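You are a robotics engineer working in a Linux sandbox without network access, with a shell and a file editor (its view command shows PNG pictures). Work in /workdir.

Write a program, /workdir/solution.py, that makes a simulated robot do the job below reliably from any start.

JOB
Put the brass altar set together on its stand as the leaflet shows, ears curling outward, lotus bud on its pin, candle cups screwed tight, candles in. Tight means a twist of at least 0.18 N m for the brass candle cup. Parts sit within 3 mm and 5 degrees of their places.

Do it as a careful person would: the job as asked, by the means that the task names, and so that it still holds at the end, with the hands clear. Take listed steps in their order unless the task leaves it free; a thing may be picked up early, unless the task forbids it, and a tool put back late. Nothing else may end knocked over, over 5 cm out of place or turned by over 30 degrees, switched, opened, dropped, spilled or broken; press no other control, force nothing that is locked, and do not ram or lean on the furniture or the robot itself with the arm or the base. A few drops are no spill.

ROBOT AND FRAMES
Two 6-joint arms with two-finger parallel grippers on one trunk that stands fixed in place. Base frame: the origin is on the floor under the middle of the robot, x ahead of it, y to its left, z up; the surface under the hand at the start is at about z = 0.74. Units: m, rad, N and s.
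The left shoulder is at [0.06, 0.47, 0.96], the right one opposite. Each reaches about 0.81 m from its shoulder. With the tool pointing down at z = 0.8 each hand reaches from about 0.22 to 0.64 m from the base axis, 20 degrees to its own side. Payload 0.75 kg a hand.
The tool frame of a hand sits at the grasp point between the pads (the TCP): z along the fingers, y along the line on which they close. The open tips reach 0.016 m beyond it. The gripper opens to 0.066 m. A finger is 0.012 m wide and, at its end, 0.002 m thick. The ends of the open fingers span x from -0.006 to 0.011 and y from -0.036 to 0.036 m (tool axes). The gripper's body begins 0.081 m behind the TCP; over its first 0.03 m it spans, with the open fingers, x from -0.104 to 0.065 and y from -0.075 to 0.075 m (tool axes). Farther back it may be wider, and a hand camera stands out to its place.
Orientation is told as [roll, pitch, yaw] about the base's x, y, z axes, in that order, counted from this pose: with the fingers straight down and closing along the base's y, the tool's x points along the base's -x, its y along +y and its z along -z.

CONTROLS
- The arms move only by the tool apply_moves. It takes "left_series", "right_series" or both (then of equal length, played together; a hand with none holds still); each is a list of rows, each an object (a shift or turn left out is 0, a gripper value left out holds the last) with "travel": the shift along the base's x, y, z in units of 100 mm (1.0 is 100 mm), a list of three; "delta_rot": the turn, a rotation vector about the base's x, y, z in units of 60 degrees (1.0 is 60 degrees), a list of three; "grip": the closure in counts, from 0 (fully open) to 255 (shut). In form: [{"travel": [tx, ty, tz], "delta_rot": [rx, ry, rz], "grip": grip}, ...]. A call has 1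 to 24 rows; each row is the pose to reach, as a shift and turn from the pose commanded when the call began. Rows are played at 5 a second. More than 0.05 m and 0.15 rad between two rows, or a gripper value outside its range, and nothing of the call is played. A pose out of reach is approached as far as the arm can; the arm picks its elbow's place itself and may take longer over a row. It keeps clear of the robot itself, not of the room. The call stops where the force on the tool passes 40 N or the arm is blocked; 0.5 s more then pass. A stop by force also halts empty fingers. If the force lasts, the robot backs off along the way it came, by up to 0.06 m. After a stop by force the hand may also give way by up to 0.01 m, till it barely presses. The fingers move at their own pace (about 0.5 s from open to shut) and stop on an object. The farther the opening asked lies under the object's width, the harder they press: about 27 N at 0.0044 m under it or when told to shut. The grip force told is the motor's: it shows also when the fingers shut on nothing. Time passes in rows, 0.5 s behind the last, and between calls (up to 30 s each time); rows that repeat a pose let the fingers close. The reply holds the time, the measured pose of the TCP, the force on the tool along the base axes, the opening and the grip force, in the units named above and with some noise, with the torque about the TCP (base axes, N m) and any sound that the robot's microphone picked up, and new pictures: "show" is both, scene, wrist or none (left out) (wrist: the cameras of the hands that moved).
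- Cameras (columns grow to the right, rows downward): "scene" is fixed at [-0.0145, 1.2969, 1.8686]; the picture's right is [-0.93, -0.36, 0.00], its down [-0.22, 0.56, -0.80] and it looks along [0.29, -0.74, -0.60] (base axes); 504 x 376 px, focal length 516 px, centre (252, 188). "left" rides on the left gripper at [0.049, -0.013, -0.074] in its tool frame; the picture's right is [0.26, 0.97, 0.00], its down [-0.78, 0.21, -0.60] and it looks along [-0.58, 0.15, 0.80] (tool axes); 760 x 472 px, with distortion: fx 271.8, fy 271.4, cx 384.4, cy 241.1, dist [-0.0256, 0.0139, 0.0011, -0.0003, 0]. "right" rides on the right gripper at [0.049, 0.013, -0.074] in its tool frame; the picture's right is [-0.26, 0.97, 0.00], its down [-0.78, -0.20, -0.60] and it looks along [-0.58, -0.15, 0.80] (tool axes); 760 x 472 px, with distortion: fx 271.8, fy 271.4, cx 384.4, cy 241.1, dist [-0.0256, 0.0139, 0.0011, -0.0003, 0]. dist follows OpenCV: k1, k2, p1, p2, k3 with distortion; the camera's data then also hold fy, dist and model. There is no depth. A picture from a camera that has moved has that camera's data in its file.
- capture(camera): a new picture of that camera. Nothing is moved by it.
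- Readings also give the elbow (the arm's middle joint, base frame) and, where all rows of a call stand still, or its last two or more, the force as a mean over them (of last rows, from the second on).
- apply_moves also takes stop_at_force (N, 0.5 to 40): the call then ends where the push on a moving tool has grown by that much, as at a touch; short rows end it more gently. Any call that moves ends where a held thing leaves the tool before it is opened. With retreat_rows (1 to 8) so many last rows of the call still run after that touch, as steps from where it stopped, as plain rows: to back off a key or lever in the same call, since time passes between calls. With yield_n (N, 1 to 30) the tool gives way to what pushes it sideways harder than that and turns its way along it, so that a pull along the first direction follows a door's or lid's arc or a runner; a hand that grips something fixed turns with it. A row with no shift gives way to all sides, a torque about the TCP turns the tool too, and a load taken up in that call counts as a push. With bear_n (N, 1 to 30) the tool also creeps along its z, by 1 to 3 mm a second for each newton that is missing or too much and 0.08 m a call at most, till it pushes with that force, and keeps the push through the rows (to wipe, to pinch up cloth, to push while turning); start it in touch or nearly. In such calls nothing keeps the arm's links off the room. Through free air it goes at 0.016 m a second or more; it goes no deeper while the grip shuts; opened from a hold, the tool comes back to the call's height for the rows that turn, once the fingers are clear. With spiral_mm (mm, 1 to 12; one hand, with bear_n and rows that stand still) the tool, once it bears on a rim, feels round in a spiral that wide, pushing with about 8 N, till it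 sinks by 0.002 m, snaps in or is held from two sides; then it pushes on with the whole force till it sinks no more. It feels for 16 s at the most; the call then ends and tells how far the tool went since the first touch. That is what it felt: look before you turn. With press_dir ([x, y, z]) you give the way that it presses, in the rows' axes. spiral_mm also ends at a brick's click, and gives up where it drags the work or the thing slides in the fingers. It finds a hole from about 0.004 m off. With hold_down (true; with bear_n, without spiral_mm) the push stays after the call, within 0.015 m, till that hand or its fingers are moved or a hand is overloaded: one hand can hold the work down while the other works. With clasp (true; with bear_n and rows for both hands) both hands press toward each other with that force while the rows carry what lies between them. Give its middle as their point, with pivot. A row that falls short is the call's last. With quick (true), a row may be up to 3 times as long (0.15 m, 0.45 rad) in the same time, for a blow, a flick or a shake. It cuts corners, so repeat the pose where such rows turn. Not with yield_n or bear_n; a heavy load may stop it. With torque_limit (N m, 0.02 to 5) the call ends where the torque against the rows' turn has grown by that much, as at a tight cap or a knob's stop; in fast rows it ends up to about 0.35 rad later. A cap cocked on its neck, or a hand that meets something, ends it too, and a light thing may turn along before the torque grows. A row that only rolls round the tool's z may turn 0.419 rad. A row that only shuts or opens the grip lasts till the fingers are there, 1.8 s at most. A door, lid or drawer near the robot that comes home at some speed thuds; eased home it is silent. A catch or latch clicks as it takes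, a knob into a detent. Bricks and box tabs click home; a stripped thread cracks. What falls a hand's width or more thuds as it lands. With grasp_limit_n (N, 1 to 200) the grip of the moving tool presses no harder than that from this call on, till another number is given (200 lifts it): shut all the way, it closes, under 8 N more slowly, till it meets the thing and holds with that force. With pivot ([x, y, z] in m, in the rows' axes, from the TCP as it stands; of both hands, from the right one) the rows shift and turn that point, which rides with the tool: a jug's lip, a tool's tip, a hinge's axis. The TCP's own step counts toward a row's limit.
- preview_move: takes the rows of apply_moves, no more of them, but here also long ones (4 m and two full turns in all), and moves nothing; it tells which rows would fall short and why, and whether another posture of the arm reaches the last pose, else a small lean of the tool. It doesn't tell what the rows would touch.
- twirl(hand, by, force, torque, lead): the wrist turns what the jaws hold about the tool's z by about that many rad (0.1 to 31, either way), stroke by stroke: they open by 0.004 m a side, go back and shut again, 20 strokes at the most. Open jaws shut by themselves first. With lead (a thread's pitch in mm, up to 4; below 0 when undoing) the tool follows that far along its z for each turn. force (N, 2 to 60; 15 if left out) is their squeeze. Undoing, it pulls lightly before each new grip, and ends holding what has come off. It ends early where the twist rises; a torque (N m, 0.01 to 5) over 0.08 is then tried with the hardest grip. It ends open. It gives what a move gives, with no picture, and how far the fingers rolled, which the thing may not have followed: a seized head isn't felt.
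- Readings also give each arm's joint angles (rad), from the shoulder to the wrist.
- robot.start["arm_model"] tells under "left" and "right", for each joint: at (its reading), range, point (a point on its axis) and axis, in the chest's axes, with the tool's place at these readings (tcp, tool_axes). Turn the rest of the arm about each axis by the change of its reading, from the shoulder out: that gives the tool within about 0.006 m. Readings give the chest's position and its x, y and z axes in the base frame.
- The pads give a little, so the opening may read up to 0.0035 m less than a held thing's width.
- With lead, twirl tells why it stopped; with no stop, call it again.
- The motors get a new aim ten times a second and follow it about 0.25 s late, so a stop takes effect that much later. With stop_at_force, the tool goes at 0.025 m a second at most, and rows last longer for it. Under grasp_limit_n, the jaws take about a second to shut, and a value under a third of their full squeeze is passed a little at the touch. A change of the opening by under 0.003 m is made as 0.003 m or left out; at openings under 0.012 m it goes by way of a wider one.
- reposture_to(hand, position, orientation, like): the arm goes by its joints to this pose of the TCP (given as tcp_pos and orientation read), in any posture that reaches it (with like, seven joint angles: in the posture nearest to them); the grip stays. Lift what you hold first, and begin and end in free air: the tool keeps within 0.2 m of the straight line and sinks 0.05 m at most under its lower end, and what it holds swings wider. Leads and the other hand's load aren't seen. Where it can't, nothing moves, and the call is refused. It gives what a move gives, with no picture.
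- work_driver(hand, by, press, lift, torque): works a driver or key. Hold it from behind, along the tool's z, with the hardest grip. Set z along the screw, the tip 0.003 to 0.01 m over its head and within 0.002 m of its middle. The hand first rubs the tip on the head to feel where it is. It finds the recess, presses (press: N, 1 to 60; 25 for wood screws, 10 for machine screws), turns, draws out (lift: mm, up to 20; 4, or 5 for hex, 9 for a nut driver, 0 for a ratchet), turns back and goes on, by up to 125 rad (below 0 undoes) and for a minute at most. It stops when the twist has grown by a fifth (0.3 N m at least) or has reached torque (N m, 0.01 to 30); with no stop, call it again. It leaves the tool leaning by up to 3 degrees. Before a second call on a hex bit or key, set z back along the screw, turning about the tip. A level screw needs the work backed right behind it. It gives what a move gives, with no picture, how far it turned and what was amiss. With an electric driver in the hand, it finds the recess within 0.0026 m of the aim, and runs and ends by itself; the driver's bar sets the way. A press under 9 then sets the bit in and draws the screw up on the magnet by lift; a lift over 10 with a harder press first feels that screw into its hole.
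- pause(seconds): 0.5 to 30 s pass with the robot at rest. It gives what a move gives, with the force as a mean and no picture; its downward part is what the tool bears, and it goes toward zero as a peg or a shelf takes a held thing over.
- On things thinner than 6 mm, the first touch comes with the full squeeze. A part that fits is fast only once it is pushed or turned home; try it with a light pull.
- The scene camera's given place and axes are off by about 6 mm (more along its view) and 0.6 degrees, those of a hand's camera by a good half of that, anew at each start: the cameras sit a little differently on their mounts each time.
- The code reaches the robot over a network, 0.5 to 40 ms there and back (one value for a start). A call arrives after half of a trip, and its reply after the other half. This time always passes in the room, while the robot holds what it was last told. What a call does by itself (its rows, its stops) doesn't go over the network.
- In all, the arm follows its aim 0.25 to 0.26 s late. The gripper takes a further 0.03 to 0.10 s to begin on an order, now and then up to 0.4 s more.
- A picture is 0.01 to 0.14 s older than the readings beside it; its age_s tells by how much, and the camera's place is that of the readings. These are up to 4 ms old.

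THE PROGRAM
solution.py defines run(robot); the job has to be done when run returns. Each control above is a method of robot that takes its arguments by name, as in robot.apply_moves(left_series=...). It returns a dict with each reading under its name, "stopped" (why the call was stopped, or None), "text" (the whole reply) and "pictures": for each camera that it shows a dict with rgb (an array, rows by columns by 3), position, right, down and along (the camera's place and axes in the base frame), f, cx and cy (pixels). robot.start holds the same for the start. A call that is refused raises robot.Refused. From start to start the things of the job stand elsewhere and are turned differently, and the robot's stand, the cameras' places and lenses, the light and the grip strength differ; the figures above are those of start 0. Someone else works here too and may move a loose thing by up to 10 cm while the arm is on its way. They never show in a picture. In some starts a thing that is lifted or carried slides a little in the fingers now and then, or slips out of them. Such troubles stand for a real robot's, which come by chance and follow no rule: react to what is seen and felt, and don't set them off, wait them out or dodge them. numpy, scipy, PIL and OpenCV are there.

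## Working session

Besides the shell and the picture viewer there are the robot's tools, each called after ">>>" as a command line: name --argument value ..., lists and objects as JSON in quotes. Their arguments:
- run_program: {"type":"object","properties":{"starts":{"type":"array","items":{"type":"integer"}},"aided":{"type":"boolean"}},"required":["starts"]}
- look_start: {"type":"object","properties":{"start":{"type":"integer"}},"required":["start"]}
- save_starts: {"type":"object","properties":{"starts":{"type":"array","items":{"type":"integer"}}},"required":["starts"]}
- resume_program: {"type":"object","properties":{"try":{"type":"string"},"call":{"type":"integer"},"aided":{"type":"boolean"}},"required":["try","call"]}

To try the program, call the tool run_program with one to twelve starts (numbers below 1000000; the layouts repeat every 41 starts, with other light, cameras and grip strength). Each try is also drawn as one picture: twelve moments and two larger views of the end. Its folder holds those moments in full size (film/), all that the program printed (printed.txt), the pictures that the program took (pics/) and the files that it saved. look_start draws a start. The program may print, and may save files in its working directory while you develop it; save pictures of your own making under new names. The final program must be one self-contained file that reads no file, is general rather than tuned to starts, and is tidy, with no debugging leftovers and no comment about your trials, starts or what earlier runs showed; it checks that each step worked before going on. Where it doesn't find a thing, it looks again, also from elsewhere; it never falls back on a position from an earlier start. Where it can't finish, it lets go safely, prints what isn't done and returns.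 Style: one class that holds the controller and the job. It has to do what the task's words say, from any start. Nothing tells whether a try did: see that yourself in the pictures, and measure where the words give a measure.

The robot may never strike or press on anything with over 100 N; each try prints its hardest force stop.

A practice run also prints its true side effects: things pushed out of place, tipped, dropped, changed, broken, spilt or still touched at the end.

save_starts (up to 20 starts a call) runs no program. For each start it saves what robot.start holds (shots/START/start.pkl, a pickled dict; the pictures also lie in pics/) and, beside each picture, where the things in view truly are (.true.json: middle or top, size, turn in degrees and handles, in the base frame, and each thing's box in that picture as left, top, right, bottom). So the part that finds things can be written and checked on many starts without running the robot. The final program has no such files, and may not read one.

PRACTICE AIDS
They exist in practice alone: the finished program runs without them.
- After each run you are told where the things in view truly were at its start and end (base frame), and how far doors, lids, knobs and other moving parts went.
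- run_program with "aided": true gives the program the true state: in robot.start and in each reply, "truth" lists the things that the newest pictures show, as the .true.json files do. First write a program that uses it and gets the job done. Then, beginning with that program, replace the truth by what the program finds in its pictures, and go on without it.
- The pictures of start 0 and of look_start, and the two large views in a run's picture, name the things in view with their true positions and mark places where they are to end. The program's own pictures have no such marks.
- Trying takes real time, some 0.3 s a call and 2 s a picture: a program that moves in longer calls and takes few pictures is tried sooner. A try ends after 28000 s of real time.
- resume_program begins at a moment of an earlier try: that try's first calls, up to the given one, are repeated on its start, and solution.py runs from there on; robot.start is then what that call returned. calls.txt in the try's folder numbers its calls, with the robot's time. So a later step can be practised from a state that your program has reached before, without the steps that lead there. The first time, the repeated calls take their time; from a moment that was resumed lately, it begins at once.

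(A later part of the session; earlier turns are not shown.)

```bash
cd /workdir && cat src/j_job.py && cat dev/overlay.py && cat dev/e13.py
```

```text
    # ------------------------------------------------------------ the whole job

    def make(self, move):
        self.pick(move)
        self.put(move.arm, move.seat)
        if move.thing.kind != 'ear' and move.seat.local[2, 2] < 0.99:
            self.forget(move.thing)
            self.survey()
        elif self.look(move.arm, move.thing, doubt(5, 5, 8, 8)):
            self.confirm(move.thing)
        else:
            raise RuntimeError(f'the {move.thing.kind} is not where it was left')

    def step(self):
        """Takes the leaflet's next step; tells whether there was one."""
        for kind in ORDER:
            for cup in self.mounted(kind):
                if kind == 'cup' and cup.twist < TIGHT:
                    self.screw(cup)
                    return True
            if self.seats(kind):
                self.make(self.next_move(kind))
                return True
        return False

    def clear_hands(self):
        for arm in self.arms:
            if arm.held:
                self.set_aside(arm)
            if self.reply[arm.side + '_finger_force'] > 3:
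                self.grip(arm, open_for(arm.opening))

    def work(self):
        """Frees the hands, looks at the table anew and works through what is left of the leaflet."""
        self.clear_hands()
        self.survey()
        for move in filter(None, map(self.early_move, self.loose())):
            self.make(move)
        if all(self.step() for _ in range(STEPS)):
            raise RuntimeError('the parts do not stay in their places')

    def withdraw(self):
        self.clear_hands()
        self.park(self.arms)

    def persist(self, task):
        """Begins a task again after each trouble, until several tries in a row have brought no more parts into place."""
        most, self.setbacks = 0, 0
        while self.setbacks < PATIENCE:
            try:
                return task()
            except (RuntimeError, self.robot.Refused) as trouble:
                print('Trouble:', trouble)
            count = sum(thing.done for thing in self.things)
            most, self.setbacks = max(most, count), 0 if count > most else self.setbacks + 1

    def assemble(self):
        self.persist(self.work)
        self.persist(self.withdraw)
        missing = [kind for kind in ORDER if len(self.mounted(kind)) < count_of(kind)]
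        loose = ['cup not tight' for cup in self.mounted('cup') if cup.twist < TIGHT]
        undone = [f'{kind} not in its place' for kind in missing] + loose
        print('Not done: ' + ', '.join(undone) + '.' if undone else 'The altar set stands complete.')


def run(robot):
    AltarJob(robot).assemble()

import pickle,time,os,traceback
np.set_printoptions(suppress=True,precision=1,linewidth=200)
K6=np.array([1e3]*3+[57.3]*3)
class Logged:
    def __init__(s,robot,first=0):
        s.r=robot; s.start=robot.start; s.Refused=robot.Refused; s.log=[]; s.n=first-1; s.note('start',{},robot.start)
    def note(s,name,kw,o):
        s.n+=1; o['n']=s.n
        d={k:v for k,v in o.items() if k!='pictures'}; d['pictures']={h:{k:v for k,v in p.items() if k!='rgb'} for h,p in o.get('pictures',{}).items()}
        s.log.append((name,kw,d))
        if o.get('stopped') or 'out of reach' in o.get('text',''): print('   !! #%d'%s.n,o.get('stopped'),[l for l in o['text'].split('\n') if 'reach' in l])
        for l in o.get('text','').split('\n'):
            if 'sound' in l.lower() or 'heard' in l.lower(): print('   ~~ #%d'%s.n,l)
    def __getattr__(s,name):
        def f(**kw):
            try: o=getattr(s.r,name)(**kw)
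            except s.Refused as e: s.n+=1; print('   !! refused',e); raise
            s.note(name,kw,o); return o
        return f
    def save(s): pickle.dump(s.log,open('log.pkl','wb'))
def state_of(job):
    d={k:v for k,v in vars(job).items() if k not in('robot','shapes','grasps','reply','views')}
    return d
class Dev(AltarJob):
    verbose=True
    def checkpoint(s,tag=''):
        n=s.robot.n; os.makedirs('ck',exist_ok=True); import gzip
        pickle.dump(state_of(s),gzip.open('ck/%d.pkl'%n,'wb',1)); print('CK #%d t=%.0f'%(n,s.reply['t']),tag)
    def truth_near(s,thing):
        c=carry(place_of(thing),thing.shape.middle[None])[0]
        T=[t for t in s.reply.get('truth',[]) if thing.kind in t['name'] and not(thing.kind=='candle' and 'cup' in t['name'])]
        if not T: return ''
        t=min(T,key=lambda t:norm(t['centre']-c)); return 'true %s z%s tilt %s yaw %s'%(np.array(t['centre'][:2])*1e3,np.array(t.get('foot_top_z',0))*1e3-740,t.get('tilt'),t.get('yaw'))
    def observe(s,view,thing,*a,**k):
        before=thing.local; f=AltarJob.observe(s,view,thing,*a,**k); s.seen.append((thing,f,before)); return f
    def snap(s,arm):
        s.seen=[]; v=AltarJob.snap(s,arm); s.last=v; return v
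    def look(s,arm,target,*a,**k):
        r=AltarJob.look(s,arm,target,*a,**k); T=place_of(target)
        s.looks.append(Record(n=s.robot.n,side=arm.side,pose=s.last.pose,tool=arm.local,opening=arm.opening,things=[(t.kind,place_of(t)) for t in s.things],target=s.things.index(target) if target in s.things else -1))
        f=[f for t,f,b in s.seen if t is target][-1]; st=[f for t,f,b in s.seen if t is s.stand]
        bad=' '.join('%s:%.2f'%(t.kind,f.support) for t,f,b in s.seen if f.count>30 and not f.taken and t is not target)
        print('  look #%d %s sup %.2f n%d sur %.1f step %s | stand %s | at %s lean %.1f'%(s.robot.n,target.kind,f.support,f.count,f.surprise,f.step*K6,'%.2f %.1f'%(st[0].support,st[0].surprise) if st else '',(T[:3,3]-TABLE*UP)*1e3,np.degrees(np.arccos(min(1,T[2,2])))),s.truth_near(target),('bad '+bad) if bad else '')
        return r
    def glide(s,arm,goal,*a,**k):
        r=AltarJob.glide(s,arm,goal,*a,**k)
        if s.verbose: print('    glide #%d z %.1f err %s F %s'%(s.robot.n,goal[2,3]*1e3-740,gap(arm.local,goal)*K6,np.array(s.reply[arm.side+'_contact_force'])),'lags',*['%.2f/%.2f'%tuple(x) for x in np.degrees(arm.lags[1:3])])
        return r
    def swing(s,arm,q):
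        q0=arm.q
        try: AltarJob.swing(s,arm,q)
        except s.robot.Refused: print('   from',np.degrees(q0),'to',np.degrees(q)); raise
        if s.verbose: print('    swing #%d %s q %s miss %s'%(s.robot.n,arm.side,np.degrees(q).round().astype(int),np.degrees(q-arm.q)))
    def grip(s,arm,*a,**k):
        AltarJob.grip(s,arm,*a,**k); print('    grip #%d open %.1f force %.1f'%(s.robot.n,arm.opening*1e3,s.reply[arm.side+'_finger_force']))
    def wind(s,st,a0,angle,**k):
        r=AltarJob.wind(s,st,a0,angle,**k); arm=st.arm
        if arm.opening<.03: print('    wind #%d to %.0f twist %.2f err %s F %s'%(s.robot.n,np.degrees(angle),r,gap(arm.local,upright(*place_of(st.cup)[:3,3],angle)@st.hold)*K6,np.array(s.reply[arm.side+'_contact_force'])))
        return r
    def best_stroke(s,cup):
        st=AltarJob.best_stroke(s,cup); print('STROKE',st.arm.side,'half %.0f tilt %.0f cost %.1f'%(np.degrees(st.half),np.degrees(np.arccos(-st.hold[2,2])),st.cost)); return st
    def step(s):
        s.checkpoint(); return AltarJob.step(s)
    def survey(s):
        t=time.process_time(); AltarJob.survey(s); print('SURVEY %d cpu %.0f:'%(s.surveys,time.process_time()-t),' '.join('%s(%.0f,%.0f)'%(t.kind,*place_of(t)[:2,3]*1e3) for t in s.things if not t.done))
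    def pick(s,m):
        T=m.path[2]; print('PICK %s %s at %s cost %.1f tilt %.0f head %.0f -> %s %s'%(m.thing.kind,m.arm.side,place_of(m.thing)[:2,3]*1e3,m.cost,np.degrees(np.arccos(-T[2,2])),np.degrees(np.arctan2(T[1,2],T[0,2])),'seat' if m.seat.final else 'relay',place_of(m.seat)[:2,3]*1e3))
        return AltarJob.pick(s,m)
def begin(robot,resume=None):
    if resume:
        import gzip
        tag,n=resume; job=Dev.__new__(Dev); vars(job).update(pickle.load(gzip.open('/workdir/runs/%s/ck/%d.pkl'%(tag,n))))
        job.robot=Logged(robot,n); job.shapes=make_shapes(); job.grasps={k:make_grasps(k) for k in ORDER}; job.seen=[]; job.looks=[]
        for t in job.things: t.shape=job.shapes[t.kind]; vars(t).setdefault('twist',0.0)
        if not hasattr(job,'surveys'):
            job.surveys=1
            for a in job.arms: a.lags=np.zeros((6,2)); a.lag_spread=LAG_DOUBT[:, None] ** 2 * np.eye(2)
        job.stand.done=True; job.read(robot.start)
    else:
        Dev.seen=[]; job=Dev(Logged(robot)); job.looks=[]; job.seen=[]
    return job
_state_of=state_of
def state_of(job): return {k:v for k,v in _state_of(job).items() if k not in('seen','looks','last')}
def finish(job):
    job.robot.save(); pickle.dump(job.looks,open('looks.pkl','wb'))
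WANT=dict(bell=(135,791),vase=(135,828),pan=(135,858),neck=(135,878),cup=(135,907),candle=(135,937.5),pot=(0,807),ear=(61.5,846),lid=(0,862),bud=(0,895))
def verdict(job):
    T={}
    for cam in('scene','left','right'):
        for t in job.robot.capture(camera=cam).get('truth',[]): T[tuple(t['centre'])]=t
    T=list(T.values()); kind=lambda t:next((k for k in ORDER if k in t['name']),None)
    B=[np.array(t['centre'])*1e3 for t in T if kind(t)=='bell']
    if len(B)<2: return print('VERDICT no truth',len(T))
    c=(B[0]+B[1])/2; u=(B[0]-B[1])/norm(B[0]-B[1]); out=[]; n=0; worst=(0,0)
    for t in T:
        k=kind(t)
        if k is None or 'holder' in t['name'] or 'block' in t['name']: continue
        p=np.array(t['centre'])*1e3; a=(p-c)@u; e=norm(c+u*np.sign(a)*WANT[k][0]+UP*(WANT[k][1]-c[2])-p); n+=1
        dy=abs((t['yaw']-np.degrees(np.arctan2(u[1],u[0]))+90)%180-90) if k in('pot','ear','lid') else 0
        if e>2.6 or t['tilt']>4 or dy>4: out.append('%s off %.1f tilt %d yaw %.0f'%(k,e,t['tilt'],dy))
        else: worst=(max(worst[0],e),max(worst[1],t['tilt'],dy))
    print('VERDICT %d seen, worst %.1f mm %.0f deg, twists %s'%(n,*worst,['%.2f'%t.twist for t in job.mounted('cup')]),'BAD(%d) '%len(out)+'; '.join(out[:3]) if out else 'OK')
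import builtins
NOTES=[]
def print(*a,**k):
    builtins.print(*a,**k)
    if a and isinstance(a[0],str) and a[0]=='Trouble:': NOTES.append('#%d %s'%(JOB[0].robot.n,a[1]))
JOB=[]
def play_out(job,work):
    JOB.append(job)
    try: work()
    except Exception: traceback.print_exc(file=__import__('sys').stdout); NOTES.append(traceback.format_exc()[-300:])
    print('\n'*1800,end=''); print('; '.join(NOTES)[:600]); verdict(job); finish(job)
def run(robot):
    job=begin(robot); play_out(job,job.assemble)
```

```bash
cd /workdir && cat src/f_find.py
```

```text
    # ------------------------------------------------------------ finding things

    def revisit(self, view):
        self.locate(view.arm, view.q)
        view.pose = place_of(view.arm.camera)

    def spot_stand(self, view):
        """The best pose for the stand's board in one view, by foreground on it and table round it, and its score."""
        x, y, yaw = lattice((0.24, 0.02), (0.36, 0.02), (90 * DEG, 10 * DEG)).T
        poses = upright(x + 0.52, y, TABLE, yaw + np.pi / 2)
        inside = np.c_[lattice((168, 42), (48, 48)), np.full(27, 24)] * MM
        around = np.linspace(oblong(208, 88, 12), np.roll(oblong(208, 88, 12), 1, 0), 8, endpoint=False) * MM
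        signed = (view.foreground - 0.5) * view.free
        score = (sample(signed, project(view, carry(poses, inside))).mean(1)
                 - sample(signed, project(view, carry(poses, around.reshape(-1, 3)))).mean(1))
        return score.max(), poses[score.argmax()]

    def find_stand(self, views):
        """Finds the stand and, from how it shows in all views, the errors of both arms."""
        spots = []
        for view in views:
            self.revisit(view)
            self.mask_fingers(view)
            spots.append(self.spot_stand(view))
        order = np.argsort([-score for score, _ in spots])
        self.restate(self.stand, spots[order[0]][1], doubt(30, yaw=6))
        for i in order:
            self.revisit(views[i])
            self.observe(views[i], self.stand)

    def explain(self, views, things):
        """Takes the things' silhouettes out of what is still to be explained in the views."""
        for view, thing in itertools.product(views, things):
            view.unexplained = view.unexplained * (1 - cv2.dilate(silhouette(view, thing.shape.solids, place_of(thing)), None))

    def candidates(self, views, kind, rests, count):
        """The likeliest poses of a kind of part among its ways to rest on the table, each with its score."""
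        shape, maps, peaks, found = self.shapes[kind], {}, [], []
        for rest in rests:
            corners = carry(rest, shape.corners)
            level = round(corners[(norm(corners[:, :2], axis=1) + 0.02 * corners[:, 2]).argmax(), 2], 2)
            if level not in maps:
                maps[level] = occupancy(views, level)
            answer = cv2.filter2D(maps[level], -1, footprint(shape, rest[:3, :3]))
            top = (answer == cv2.dilate(answer, np.ones((13, 13)))) & (answer > 0.12)
            peaks += [(value, shifted(rest, point)) for value, point in zip(answer[top], GROUND[top])]
        for _, pose in sorted(peaks, key=lambda peak: -peak[0])[:count]:
            near, others = clearest(views, pose[:3, 3]), self.scenery()
            for size in (2.5, 1):
                x, y, yaw = lattice(*[(3 * size * MM, size * MM)] * 2, (3.2 * size * DEG * (len(rests) > 1), 1.6 * size * DEG)).T
                poses = nudged(pose, np.c_[x, y, np.zeros((len(x), 3)), yaw])
                scores = match(near, shape, poses, others)[0]
                pose = poses[scores.argmax()]
            bonus = 0.3 * (bore_shows(near, shape, pose) - 0.5) if kind in THREADED and pose[2, 2] > 0.9 else 0
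            found.append(Record(kind=kind, pose=pose, score=scores.max() + bonus))
        return found

    def pick_out(self, kinds, found):
        """Shares the candidates' places out among the wanted kinds; None for one that doesn't show."""
        places = []
        for entry in sorted(found, key=score_of, reverse=True):
            middle = carry(entry.pose, self.shapes[entry.kind].middle[None])[0, :2]
            place = next((place for place in places if norm(place['middle'] - middle) < 0.022), None)
            if place is None:
                places.append({'middle': middle, entry.kind: entry})
            else:
                place.setdefault(entry.kind, entry)
        scores = np.array([[place[kind].score if kind in place else 0 for place in places] + [0.4] * len(kinds)
                           for kind in kinds])
        return [places[j][kinds[i]] if j < len(places) else None for i, j in zip(*linear_sum_assignment(-scores))]

    def stock_holder(self, views, holder):
        """Turns the holder's model so that what stands in it fits, and adds those candles and ears."""
        near = clearest(views, holder.local[:3, 3], 9)

        def score(kind, pose):
            x, y = lattice(*[(3 * MM, MM)] * 2).T
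            return match(near, self.shapes[kind], shifted(pose, np.c_[x, y, 0 * x]), self.scenery(), (edginess,))[0].max()

        def stock(base):
            places = [[('candle', base @ upright(x * MM, 0, CANDLE_SEAT * MM))] for x in CANDLE_HOLES]
            places += [[('ear', base @ upright(x * MM, 0, HOLDER_TOP * MM, yaw)) for yaw in (0, np.pi)] for x in SLOTS]
            found = [max((Record(kind=kind, pose=pose, score=score(kind, pose)) for kind, pose in ways),
                         key=score_of) for ways in places]
            return base, [entry for entry in found if entry.score > 0.4]

        holder.local, found = max(stock(holder.local), stock(holder.local @ upright(0, 0, 0, np.pi)),
                                  key=lambda way: sum(entry.score for entry in way[1]))
        for entry in found:
            self.restate(self.enrol_thing(entry.kind, entry.pose, doubt(1)), entry.pose, doubt(0.7, 0.3, 1.5, 2), holder)

    def unfound(self, kinds):
        known = [thing.kind for thing in self.things]
        return [kind for kind in kinds for _ in range(count_of(kind) - known.count(kind))]

    def find_parts(self, views, groups):
        """Finds things as they are laid out on the table, group by group."""
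        for view in views:
            self.revisit(view)
            view.unexplained = view.free
        self.explain(views, self.things)
        for group in groups:
            kinds, known = self.unfound(group), len(self.things)
            found = [entry for kind in dict.fromkeys(kinds) for entry in self.candidates(views, kind, rests(kind), 14)]
            for entry in filter(None, self.pick_out(kinds, found) if kinds else []):
                thing = self.enrol_thing(entry.kind, entry.pose, doubt(3, yaw=3))
                if entry.kind == 'holder':
                    self.stock_holder(views, thing)
            self.explain(views, self.things[known:])

    def find_seated(self, views):
        """Counts as in place what shows in a seat, also a missing part that has slid there by itself."""
        for kind in dict.fromkeys(self.unfound(ORDER)):
            for seat in self.seats(kind):
                self.restate(self.enrol_thing(kind, frame(), doubt(1)), place_of(seat), doubt(0.5, 1, 1, 1), seat.parent)
        self.refine(views)
        for thing in self.loose():
            self.confirm(thing)

    def set_off(self, view):
        """Makes the board, the holder and the leaflet count as background, and explains all else that is known."""
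        grounds = [(thing.shape.solids[:1], place_of(thing)) for thing in self.things if thing.kind not in ORDER]
        for solids, pose in [(shape.solids, pose) for shape, pose in self.fixtures] + grounds:
            ground = cv2.dilate(silhouette(view, solids, pose), None) * view.free > 0
            if ground.any():
                view.foreground[ground] = warmer(view.warmth[ground], np.median(view.warmth[ground]))
        view.unexplained = view.free * (1 - silhouette(view, self.stand.shape.solids[1:], place_of(self.stand)))
        self.explain([view], [thing for thing in self.things if thing.kind in ORDER])
        return view

    def stray_at(self, views, middle):
        """The missing part, and its pose, that best explains what shows near a point."""
        near, others, found = clearest(views, middle, 6), self.scenery(), [Record(score=0.0)]
        for kind in dict.fromkeys(self.unfound(ORDER)):
            spins = np.arange(0, 1 if kind in TURNED else 360 if kind == 'ear' else 180, 45) * DEG
            for entry in tumbled_poses(near, self.shapes[kind], spins, middle, others):
                support = fitted_support(near, self.shapes[kind], entry.pose, others)
                found.append(Record(kind=kind, pose=entry.pose, score=support + min(entry.score, 0.5) + entry.score / 5))
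        return max(found, key=score_of)

    def find_strays(self, views):
        """Looks for the parts that are still missing in any pose, first in the views and then from close by."""
        for view in views:
            self.revisit(view)
            self.set_off(view)
        self.read(self.reply)
        size = min(0.6 * self.shapes[kind].radius for kind in self.unfound(ORDER))
        middles = [middle for middle in blobs(np.array([occupancy(views, level) for level in LEVELS]), size)
                   if norm((self.table - middle)[:, :2], axis=1).min() < 0.05
                   and clearances(middle[None], np.zeros(1), self.fixtures).min() > 0]
        for middle in middles[:len(self.unfound(ORDER)) + 6]:
            if self.stray_at(views, middle).score > 0.8:
                close = [self.set_off(view) for view in self.inspect(middle)]
                entry = self.stray_at(views + close, middle)
                if entry.score > 0.85:
                    thing = self.enrol_thing(entry.kind, entry.pose, doubt(2, 1.5, 5, 5))
                    for view in close:
                        self.revisit(view)
                        self.observe(view, thing)
                    self.read(self.reply)

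    def refine(self, views):
        """Corrects the estimate by all views, and forgets the things that do not show where they are thought to be."""
        self.things.sort(key=lambda thing: -thing.shape.radius)
        evidence = np.array([20.0 * thing.done - 1 for thing in self.things])
        for view in views:
            self.revisit(view)
            for i, thing in enumerate(self.things):
                found = self.observe(view, thing)
                evidence[i] += (found.support - (0.22 if thing.done else 0.38)) * found.count
        self.forget(*itertools.compress(self.things, evidence < 0))

    def forget(self, *lost):
        self.things = [thing for thing in self.things if thing is self.stand or (thing not in lost and thing.parent not in lost)]

    def map_table(self, views):
        """Notes the table's top, and the leaflet behind the stand as an obstacle."""
        filled = occupancy(views, TABLE)
        labels, stats = cv2.connectedComponentsWithStats((filled < 0.04).astype(np.uint8))[1:3]
        rim = ConvexHull(GROUND[labels == 1 + stats[1:, cv2.CC_STAT_AREA].argmax()][:, :2]).equations
        spots = GROUND[::4, ::4].reshape(-1, 3)
        self.table = spots[(spots[:, :2] @ rim[:, :2].T + rim[:, 2]).max(1) < -0.045]
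        x, y, yaw = lattice((0.09, 0.006), (0.2, 0.007), (16 * DEG, 2 * DEG)).T
        poses = upright(x + self.stand.local[0, 3] + 0.2, y + self.stand.local[1, 3], TABLE, yaw)

        def covered(inset):
            corners = oblong(25, LEAFLET_SPAN - inset, 0, 25 + inset)[[1, 0, 3, 2]] * MM
            points = carry(poses, np.linspace(corners[:-1], corners[1:], 16).reshape(-1, 3))
            return sample(np.minimum(filled, 0.12), (points - GROUND[0, 0])[..., 1::-1] / GRID) @ np.tile([1, 3, 1], 16)

        leaflet = make_shape([block([(50, LEAFLET_SPAN + 6, z + dz) for dz in (0, 25)], 44 + z / 4) for z in range(0, 300, 25)])
        self.fixtures.append((leaflet, poses[(covered(5) - covered(-5)).argmax()]))
```

```bash
cd /workdir && cat src/c_vision.py
```

```text
# ---------------------------------------------------------------- pictures

GRAZING = 0.1  # a face seen flatter than this mirrors what lies behind it and doesn't show


def camera_pose(picture):
    axes = np.array([picture['right'], picture['down'], picture['along']], float).T
    return frame(picture['position'], Rotation.from_matrix(axes).as_matrix())


def tinted(logs):
    """Log colours with more weight on hue than on brightness."""
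    return logs * 3 ** 0.5 + logs.mean(-1, keepdims=True) * (3 ** -0.5 - 3 ** 0.5)


def warmer(warmth, ground):
    return np.clip((warmth - float(ground) - 0.15) / 0.35, 0, 1)


def make_view(picture):
    """A picture with its lens, its colours, their slopes, and how much warmer than the table each pixel is."""
    shades = picture['rgb'].astype(np.float32) + 25
    logs = cv2.GaussianBlur(np.log(shades), (0, 0), 0.7)
    warmth = logs[..., 0] - logs[..., 2]
    table = np.median(np.append(warmth[(warmth < -0.03) & (logs[..., 1] > np.log(100))], -0.25))
    soft = cv2.GaussianBlur(tinted(logs), (0, 0), 0.8)
    return Record(rgb=picture['rgb'], shades=cv2.GaussianBlur(shades, (0, 0), 0.7),
                  warmth=warmth, foreground=warmer(warmth, table),
                  slopes=[cv2.Sobel(soft, cv2.CV_32F, i, 1 - i, scale=0.25) for i in (1, 0)],
                  focal=np.array([picture['f'], picture.get('fy', picture['f'])]),
                  centre=np.array([picture['cx'], picture['cy']]), lens=np.array(picture.get('dist', np.zeros(5))),
                  free=np.ones(warmth.shape, np.float32))


def pixels(view, points):
    """Pixels of points given in the camera's axes; points far outside the field of view stay outside."""
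    flat = points[..., :2] / np.maximum(points[..., 2:], 1e-3)
    x, y = flat[..., 0], flat[..., 1]
    k1, k2, p1, p2, _ = view.lens
    square = np.minimum(x * x + y * y, 4)
    gain = 1 + k1 * square + k2 * square ** 2 + np.clip(2 * p1 * y + 2 * p2 * x, -0.1, 0.1)
    return np.stack([x * gain + p2 * square, y * gain + p1 * square], -1) * view.focal + view.centre


def project(view, points):
    return pixels(view, (points - view.pose[:3, 3]) @ view.pose[:3, :3])


def sample(image, spots):
    """Bilinear samples at a 2-D array of pixels; zero outside the picture."""
    return cv2.remap(image, np.clip(spots, -9, 9999).astype(np.float32), None, cv2.INTER_LINEAR)


def silhouette(view, solids, pose):
    """The pixels that convex solids cover."""
    covered = np.zeros(view.free.shape, np.uint8)
    for solid in solids:
        points = carry(inv(view.pose) @ pose, solid)
        front, back = points[points[:, 2] >= 0.004], points[points[:, 2] < 0.004]
        if len(front):
            share = (front[:, None, 2:] - 0.004) / (front[:, None, 2:] - back[:, 2:])
            points = np.vstack([front, (front[:, None] + share * (back - front[:, None])).reshape(-1, 3)])
            points = points / points[:, 2:]
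            loop = points[cv2.convexHull(points[:, :2].astype(np.float32), returnPoints=False)[:, 0]]
            loop = np.linspace(loop, np.roll(loop, -1, 0), 12, endpoint=False, axis=1).reshape(-1, 3)
            cv2.fillPoly(covered, [(np.clip(pixels(view, loop), -2e4, 2e4) * 16).astype(np.int32)], 1, shift=4)
    return covered


def hidden(shape, points, eye):
    """Which points the shape hides from the eye, all in the shape's axes."""
    here = points @ shape.planes[:, :3].T + shape.planes[:, 3]
    there = shape.planes[:, :3] @ eye + shape.planes[:, 3]
    with np.errstate(divide='ignore', invalid='ignore'):
        share = here / (here - there)
    enter = np.maximum.reduceat(np.where(here > 0, np.where(there > 0, 2, share), 0), shape.first, axis=1)
    leave = np.minimum.reduceat(np.where((here <= 0) & (there > 0), share, 1), shape.first, axis=1)
    return (enter < leave).any(1)


def outline(view, shape, pose, others=(), spacing=3.0, rim_only=False):
    """Evenly spaced points on the visible edges of a shape, with their pixels and outward normals."""
    eye = carry(inv(pose), view.pose[None, :3, 3])[0]
    sight = eye - shape.ends.mean(1, keepdims=True)
    facing = (sight * shape.normals).sum(2) > GRAZING * norm(sight, axis=2)
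    limb = facing[:, 0] != facing[:, 1]
    rim_only = rim_only or shape.rim_only
    edges = np.nonzero(limb if rim_only else limb | (facing[:, 0] & shape.sharp))[0]
    start, along = shape.ends[edges, 0], shape.ends[edges, 1] - shape.ends[edges, 0]
    sight = sight[edges, 0]
    counts = norm(np.cross(along, sight), axis=1) / np.maximum((sight ** 2).sum(1), 9e-4) * view.focal[0] / spacing
    marks = np.arange(0.5, counts.sum() - 1e-6)
    i = np.searchsorted(np.cumsum(counts), marks)
    points = start[i] + along[i] * (1 - (np.cumsum(counts)[i] - marks) / counts[i])[:, None]
    outward = shape.normals[edges[i]].sum(1)
    outward /= norm(outward, axis=1)[:, None] + 1e-9
    across = np.cross(along[i], points - eye)
    across *= (np.where((across * outward).sum(1) < 0, -1, 1) / (norm(across, axis=1) + 1e-12))[:, None]
    spots = project(view, carry(pose, points))
    keep = sample(view.free, spots[None])[0] > 0.99 if len(i) else np.zeros(0, bool)
    keep[keep] = ~hidden(shape, (points + 2e-4 * outward)[keep], eye)
    if rim_only:
        keep[keep] = ~hidden(shape, (eye + 3 * (points + 3e-4 * across - eye))[keep], eye)
    for other, place in others:
        relative = inv(place) @ pose
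        origin = carry(relative, eye[None])[0]
        ends = carry(relative, points + 2e-4 * outward)
        rays = ends - origin
        share = np.clip((rays @ (other.middle - origin)) / (rays * rays).sum(1), 0, 1)
        near = keep & (norm(origin + share[:, None] * rays - other.middle, axis=1) < other.radius)
        if near.any():
            keep[near] = ~hidden(other, ends[near], origin)
    points, spots = points[keep], spots[keep]
    tangent = project(view, carry(pose, points + 1e-3 * along[i][keep])) - spots
    normals = tangent[:, ::-1] * [1, -1] / (norm(tangent, axis=1)[:, None] + 1e-12)
    side = ((project(view, carry(pose, points + 1e-4 * across[keep])) - spots) * normals).sum(1)
    return Record(points=points, spots=spots, normals=normals * np.where(side < 0, -1, 1)[:, None],
                  limb=limb[edges[i]][keep], share=keep.mean() if len(keep) else 0.0)


def edges_near(view, line, reach):
    """Offsets and strengths of the colour steps along each normal of an outline."""
    steps = np.arange(-reach, reach + 0.01, 0.5)
    normals = line.normals[:, None]
    spots, tangents = line.spots[:, None] + steps[:, None] * normals, normals[..., ::-1] * [-1, 1]
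    ahead, behind = (sum(sample(view.shades, spots + side * normals + k * tangents) for k in (-1, 0, 1))
                     for side in (0.7, -0.7))
    level = np.sqrt(ahead.max(1, keepdims=True) * np.maximum(ahead.min(1, keepdims=True), 75)) + 1
    size = norm(tinted((ahead - behind) / level), axis=2) * (sample(view.free, spots) > 0.99)
    before, at, after = size[:, :-2], size[:, 1:-1], size[:, 2:]
    peak = (at >= before) & (at > after) & (before > 0) & (after > 0)
    fine = np.clip((before - after) / np.minimum(before - 2 * at + after, -1e-6), -1, 1) / 4
    return steps[1:-1] + fine, peak * (at ** 2 / (at ** 2 + 0.15 ** 2)) ** 2


def pull(edges, at, width):
    """How far, and how surely, the picture's edges pull outline points that have moved by `at`."""
    offsets, strengths = edges
    offsets = offsets - at[:, None]
    weights = strengths * np.exp(-0.5 * (offsets / width) ** 2)
    total = weights.sum(1)
    return (weights * offsets).sum(1) / (total + 1e-9), total / (total + 0.25)


def pixel_slopes(view, pose, line):
    """Pixel shift along each normal for a step of the thing (shift, and turn about its origin)."""
    axes, levers = view.pose[:3, :3], line.points @ pose[:3, :3].T
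    points = (pose[:3, 3] + levers - view.pose[:3, 3]) @ axes
    flat = line.normals * view.focal / points[:, 2:]
    shift = np.c_[flat, -(flat * points[:, :2]).sum(1) / points[:, 2]] @ axes.T
    return np.c_[shift, np.cross(levers, shift)]


def lever(offset):
    """Turns a step about one point into the same step about a point that lies `offset` from it."""
    matrix = np.eye(6)
    matrix[:3, 3:] = np.cross(np.eye(3), offset).T
    return matrix


def contrast(view, line, poses, depth=2.0):
    """For each pose: summed foreground inside less outside the outline, and the number of points seen."""
    spots = project(view, carry(poses, line.points))
    seen = sample(view.free, spots)
    step = sample(view.foreground, spots - depth * line.normals) - sample(view.foreground, spots + depth * line.normals)
    return (step * seen).sum(1), seen.sum(1)


def edginess(view, line, poses):
    """For each pose: summed strength of the colour steps across the outline, and the number of points seen."""
    spots = project(view, carry(poses, line.points))
    seen = sample(view.free, spots)
    x, y = (sample(slope, spots) for slope in view.slopes)
    nx, ny = line.normals[:, :1], line.normals[:, 1:]
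    across, along = ((x * nx + y * ny) ** 2).sum(2), ((y * nx - x * ny) ** 2).sum(2)
    return (np.maximum(across - 2 * along, 0) / (across + 0.15 ** 2) * seen).sum(1), seen.sum(1)


def match(views, shape, poses, others=(), measures=(contrast, edginess), spacing=4.0):
    """How well the pictures show the shape at each of some nearby poses (0 to 1), and on how many points."""
    base = poses[norm(poses[:, :3, 3] - poses[:, :3, 3].mean(0), axis=1).argmin()]
    score, count = np.zeros(len(poses)), np.zeros(len(poses))
    for measure in measures:
        total, count = np.zeros(len(poses)), np.zeros(len(poses))
        for view in views:
            line = outline(view, shape, base, others, spacing, rim_only=measure is contrast)
            if len(line.points) >= 6:
                value, seen = measure(view, line, poses)
                total, count = total + value, count + seen
        score += total / (count + 8) / len(measures)
    return score, count


def lattice(*ranges):
    """All combinations of evenly spaced values; each range is (half extent, step)."""
    axes = [np.arange(-round(extent / step), round(extent / step) + 1) * step for extent, step in ranges]
    return np.stack(np.meshgrid(*axes, indexing='ij'), -1).reshape(-1, len(axes))


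def seek(view, shape, pose, spread, others, seed):
    """The step, within what the covariance `spread` allows, that brings an outline near the picture's edges."""
    random, stiffness = np.random.default_rng(seed), inv(spread)
    step, cloud = np.zeros(6), spread
    size = shape.halves.max(0).min() * view.focal[0] / norm(carry(pose, shape.middle[None])[0] - view.pose[:3, 3])
    for _ in range(9):
        line = outline(view, shape, nudged(pose, step), others, spacing=4 + size / 8)
        if len(line.points) < 8:
            break
        slopes = pixel_slopes(view, nudged(pose, step), line)
        blur = np.sqrt(((slopes @ cloud) * slopes).sum(1).mean())
        if blur < 1.2:
            break
        rim = outline(view, shape, nudged(pose, step), others, spacing=4 + size / 8, rim_only=True)
        steps = step + 1.3 * random.standard_normal((500, 6)) @ np.linalg.cholesky(cloud).T
        poses = nudged(pose, steps)
        score = edginess(view, line, poses)[0] / len(line.points) - 0.004 * ((steps @ stiffness) * steps).sum(1)
        if len(rim.points):
            score += contrast(view, rim, poses, np.clip(blur / 2, 2, 2 + size / 2))[0] / (len(rim.points) + 10)
        best = steps[np.argsort(-score)[:25]]
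        step = best[:4].mean(0)
        cloud = (best - step).T @ (best - step) / len(best) + 0.03 * cloud
    return step


def align(view, shape, pose, spread, others, step):
    """Draws a shape's edges onto the picture's: the step, the information gained, and the share of edges that show."""
    stiffness = inv(spread)
    for width in (2.0, 1.2, 0.9):
        moved, before = nudged(pose, step), step
        line = outline(view, shape, moved, others, spacing=2.5)
        if len(line.points) < 12:
            return Record(step=np.zeros(6), information=np.zeros((6, 6)), support=0.0, count=0, surprise=0.0, share=0.0)
        edges, slopes = edges_near(view, line, np.ceil(3 * width)), pixel_slopes(view, moved, line)
        for _ in range(3):
            offsets, weights = pull(edges, slopes @ (step - before), width)
            weighted = slopes.T * weights / (3 * width ** 2)
            step = step + np.linalg.solve(weighted @ slopes + stiffness, weighted @ offsets - stiffness @ step)
    return Record(step=step, information=weighted @ slopes, support=(weights * (abs(offsets) < 1)).mean(),
                  count=len(weights), surprise=np.sqrt(step @ stiffness @ step), share=line.share)


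def fit(view, shape, pose, spread, others=(), tries=1):
    """The best alignment of a shape with a picture, from where it is thought to be and from some searches round it."""
    starts = [np.zeros(6)] + [seek(view, shape, pose, spread, others, seed) for seed in range(tries)]
    fits = [align(view, shape, pose, spread, others, start) for start in starts]
    count = np.median([found.count for found in fits])
    return max(fits, key=lambda found: found.support * min(found.count / (count + 1), 1) - 0.003 * found.surprise ** 2)


GRID, LEVELS = 2.5 * MM, TABLE + np.arange(7, 62, 6) * MM
GROUND = np.stack(np.meshgrid(np.arange(0.12, 0.86, GRID), np.arange(-0.76, 0.76, GRID), [0.0], indexing='ij'), -1)[:, :, 0]


def occupancy(views, height):
    """A map of the table that is high where all views show foreground at this height, and low where one doesn't."""
    points, total, weight = GROUND + height * UP, 0, 0
    for view in views:
        spots = project(view, points)
        seen = sample(view.unexplained, spots) * np.minimum(0.3 / norm(points - view.pose[:3, 3], axis=2), 1) ** 2
        total, weight = total + seen * sample(view.foreground, spots), weight + seen
    return (((total + 0.03) / (weight + 0.06)) ** 2).astype(np.float32)


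def footprint(shape, axes):
    """A filter that answers to the shape's outline from above, with free table round it."""
    half = int((shape.radius + norm(shape.middle)) / GRID) + 8
    inside = np.zeros((2 * half + 1, 2 * half + 1), np.uint8)
    for solid in shape.solids:
        cells = ((solid @ axes.T)[:, 1::-1] / GRID + half) * 16
        cv2.fillConvexPoly(inside, cv2.convexHull(cells.astype(np.int32)), 1, shift=4)
    around = cv2.dilate(inside, cv2.getStructuringElement(cv2.MORPH_ELLIPSE, (11, 11))) - inside
    return (inside / inside.sum() - around / around.sum()).astype(np.float32)


def blobs(maps, radius):
    """The likeliest middles of a thing of some size, from the occupancy at each of the LEVELS."""
    size = np.array([0.3, 1, 1]) * radius / GRID
    answer = gaussian_filter(maps, size / 2) - gaussian_filter(maps, size * (0.5, 2, 2))
    peaks = np.argwhere((answer == maximum_filter(answer, 17)) & (answer > 0.08))
    return [GROUND[i, j] + LEVELS[k] * UP for k, i, j in peaks[np.argsort(-answer[tuple(peaks.T)])]]


def floors_near(point, others):
    """The heights of the table and of the pieces of other things on which something near a point may rest."""
    floors = {TABLE}
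    for shape, pose in others:
        beyond = carry(inv(pose), point[None]) - shape.centres
        drops = beyond[:, 2] - shape.halves[:, 2]
        broad = (shape.halves[:, :2] > 0.02) & (abs(beyond) < shape.halves + 0.01)[:, :2]
        floors.update((point[2] - drops[broad.all(1) & (drops > -0.02)]).round(3))
    return np.array(sorted(floors))


def tumbled_poses(views, shape, spins, middle, others):
    """The poses, in any orientation, in which a shape at rest near a point matches the pictures best."""
    def placed(axes, spots, *how):
        poses = frame(spots - axes @ shape.middle * (1 - UP) - (shape.corners @ axes[2]).min() * UP, axes)
        scores = match(views, shape, poses, *how)[0]
        return Record(score=scores.max(), pose=poses[scores.argmax()], spot=spots[scores.argmax()])

    wide, fine = (lattice((extent, step), (extent, step), (0, 1)) * MM
                  for extent, step in ((np.clip(0.75 * shape.radius / MM, 15, 24), 3), (4, 1)))
    spots = np.vstack([wide + (*middle[:2], floor) for floor in floors_near(middle, others)])
    found = [placed(axes, spots, (), (contrast, edginess), 7.0) for spin in spins
             for axes in euler('ZYZ', np.arange(140) * 2.4, np.arccos(np.linspace(1, -1, 140)), spin)]
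    for count, size in ((16, 9), (12, 6), (10, 4), (8, 3)):
        turns, kept = turn(np.vstack([np.zeros(3), np.eye(3), -np.eye(3)]) * size * DEG), []
        for entry in sorted(found, key=score_of, reverse=True):
            apart = [abs(entry.pose - other.pose)[:3, 0 if len(spins) > 1 else 2:3].max() for other in kept]
            if len(kept) < count and min(apart, default=1) > 0.4:
                kept.append(entry)
        found = [max((placed(axes, entry.spot + fine, others) for axes in entry.pose[:3, :3] @ turns), key=score_of)
                 for entry in kept]
    return found


def fitted_support(views, shape, pose, others):
    """The share of a shape's edges that show when it is fitted to each picture by itself."""
    root = lever(-pose[:3, :3] @ shape.middle) * doubt(1.5, 1.5, 4, 4)
    fits = [fit(view, shape, pose, root @ root.T, others) for view in views]
    return sum(found.support * found.count for found in fits) / (sum(found.count for found in fits) + 5)


def score_of(entry):
    return entry.score


def clearest(views, point, count=7):
    """The views that show a point from nearest by."""
    worth = [sample(view.free, project(view, point + lattice(*[(0.012, 0.012)] * 3))[None]).mean()
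             / norm(point - view.pose[:3, 3]) for view in views]
    return [views[i] for i in np.argsort(worth)[::-1][:count] if worth[i] > 0]


def bore_shows(views, shape, pose):
    """How much darker than the face round it the middle of a part's top is (0 to 1)."""
    points = carry(pose, np.vstack([ring(1.2, 0, count=4), ring(6.5, 0, count=8)]) * MM + shape.corners[:, 2].max() * UP)
    spots = [project(view, points)[None] for view in views]
    shades = [tinted(np.log(sample(view.shades, at)[0])).sum(1)
              for view, at in zip(views, spots) if sample(view.free, at).min() > 0.99]
    return np.median([np.clip(np.median(shade[4:]) - shade[:4].min(), 0, 1) for shade in shades]) if shades else 0.5
```

```bash
cd /workdir/dev && cat fa.py fd.py fe.py sub.py; ls drop drop2 | head -60
```

```text
from lib import *
import gzip
from multiprocessing import Pool
FILES=sorted(glob.glob('/workdir/dev/drop/*.pkl'))
def load(f):
    st,V=pickle.load(gzip.open(f)); job=AltarJob.__new__(AltarJob); vars(job).update(st); job.shapes=make_shapes(); job.grasps={k:make_grasps(k) for k in ORDER}
    for t in job.things: t.shape=job.shapes[t.kind]
    views=[]; T={}
    for v in V:
        a=job.arms[v['side']=='right']; job.locate(a,v['q']); a.opening=v['opening']; job.reply=dict(pictures={a.side:v['picture']}); views.append(job.take_view(a))
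        for t in v['truth']: T[tuple(t['centre'])]=t
    return job,views,list(T.values())
def near_truth(T,kind,c):
    T=[t for t in T if NM.get(kind,'??') in t['name']]
    if not T: return None,9
    t=min(T,key=lambda t:norm(t['centre']-c)); return t,norm(t['centre']-c)
def one(f):
    job,views,T=load(f); job.find_stand(views); job.refine(views)
    return ' '.join('%s%s %.2f'%(t.kind[:3],'' if near_truth(T,t.kind,middle(t))[1]<.014 or t.kind not in ORDER else '*',t.shown[0]/t.shown[1]) for t in sorted(job.things,key=lambda t:t.shown[0]/t.shown[1]))
if __name__=='__main__':
    for r in Pool(2).imap(one,FILES): print(r,flush=True)
from fa import *
F2=sorted(glob.glob('/workdir/dev/drop2/*.pkl'))
def prep(f):
    job,views,T=load(f); V=pickle.load(gzip.open(f))[1]; G={}
    for v,w in zip(V,views):
        if 'of' in v: G.setdefault(tuple(v['of']['centre']),(v['of'],[]))[1].append(w)
    views=views[:18]; job.find_stand(views); job.refine(views)
    for v in views: job.set_off(v)
    for t,close in G.values():
        for v in close:
            job.revisit(v)
            for x in job.things:
                if norm(place_of(x)[:3,3]-v.pose[:3,3])<.4: job.observe(v,x)
            job.set_off(v)
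    return job,views,list(G.values())
def one(f):
    job,views,G=prep(f); maps=np.array([occupancy(views,l) for l in LEVELS]); R=[]
    for t,close in G:
        kind=[k for k in NM if NM[k] in t['name']][0]; shape=job.shapes[kind]; B=blobs(maps,shape.halves[:,1].max())
        i=np.argmin([norm(b-t['centre']) for b in B])
        if norm(B[i]-t['centre'])>.035 or any(norm(middle(x)-t['centre'])<.012 for x in job.things): print('skip',t['name'],t['tilt'],norm(B[i]-t['centre'])); continue
        H=tumbled_poses(clearest(views+close,B[i]),shape,np.arange(0,1 if kind in TURNED else 360 if kind=='ear' else 180,30)*DEG,B[i],job.scenery())
        near=clearest(views+close,B[i])
        R.append(Record(kind=kind,truth=t,rank=i,H=H,views=[Record(pic=dict(rgb=v.rgb,f=v.focal[0],fy=v.focal[1],cx=v.centre[0],cy=v.centre[1],dist=v.lens),pose=v.pose,free=v.free.astype(np.uint8),fg=(v.foreground*255).astype(np.uint8)) for v in near],others=[(x.kind,place_of(x)) for x in job.things],nclose=len(close)))
    pickle.dump(R,open(f.replace('drop2/','hyp_'),'wb'))
if __name__=='__main__': Pool(2).map(one,F2,1)
from lib import *
from multiprocessing import Pool
S=make_shapes()
def cases(f):
    for r in pickle.load(open(f,'rb')):
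        V=[]
        for v in r.views:
            w=make_view(v.pic); w.pose=v.pose; w.free=v.free.astype(np.float32); w.foreground=v.fg.astype(np.float32)/255; V.append(w)
        r.V=V; r.O=[(S[k],T) for k,T in r.others]; yield r; del r.V
def tilt(T): return np.degrees(np.arccos(np.clip(T[2,2],-1,1)))
def one(f):
    out=[];ims=[]
    for r in cases(f):
        sh=S[r.kind]
        for h in r.H:
            root=lever(-h.pose[:3,:3]@sh.middle)*doubt(1.5,1.5,4,4)
            h.F=[fit(v,sh,h.pose,root@root.T,r.O) for v in r.V[:5]]; h.s=sum(f.support*f.count for f in h.F)/sum(f.count+1 for f in h.F)
        H=sorted(r.H,key=lambda h:-h.s)
        out.append('%s t%d r%d c%d: '%(r.kind,r.truth['tilt'],r.rank,r.nclose)+' | '.join('%.0f %.2f/%.2f%s'%(tilt(h.pose),h.s,h.score,' F' if h.pose[:3,2]@H[0].pose[:3,2]<-.9 else '') for h in H[:3]))
        for v,f in list(zip(r.V,H[0].F))[:2]:
            T=nudged(H[0].pose,f.step); m=carry(T,sh.middle[None]); u=project(v,m)[0]; q=int(sh.radius*380/norm(m-v.pose[:3,3]))
            ims.append(label(cv2.resize(draw(v,[(sh,T)],3,(u[0]-q,u[1]-q,u[0]+q,u[1]+q)),(150,150),interpolation=cv2.INTER_AREA),r.kind))
    return out,ims
if __name__=='__main__':
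    I=[]
    for o,ims in Pool(2).imap(one,sorted(glob.glob('hyp_*.pkl'))): print('\n'.join(o)); I+=ims
    save(I,10)
def sub(p,a,b):
    p='/workdir/src/'+p if '/' not in p else p
    s=open(p).read(); assert s.count(a)==1,(p,a,s.count(a)); open(p,'w').write(s.replace(a,b))
drop:
61343.pkl
61345.pkl
61350.pkl
61366.pkl
61380.pkl
61392.pkl

drop2:
63304.pkl
63316.pkl
63421.pkl
```

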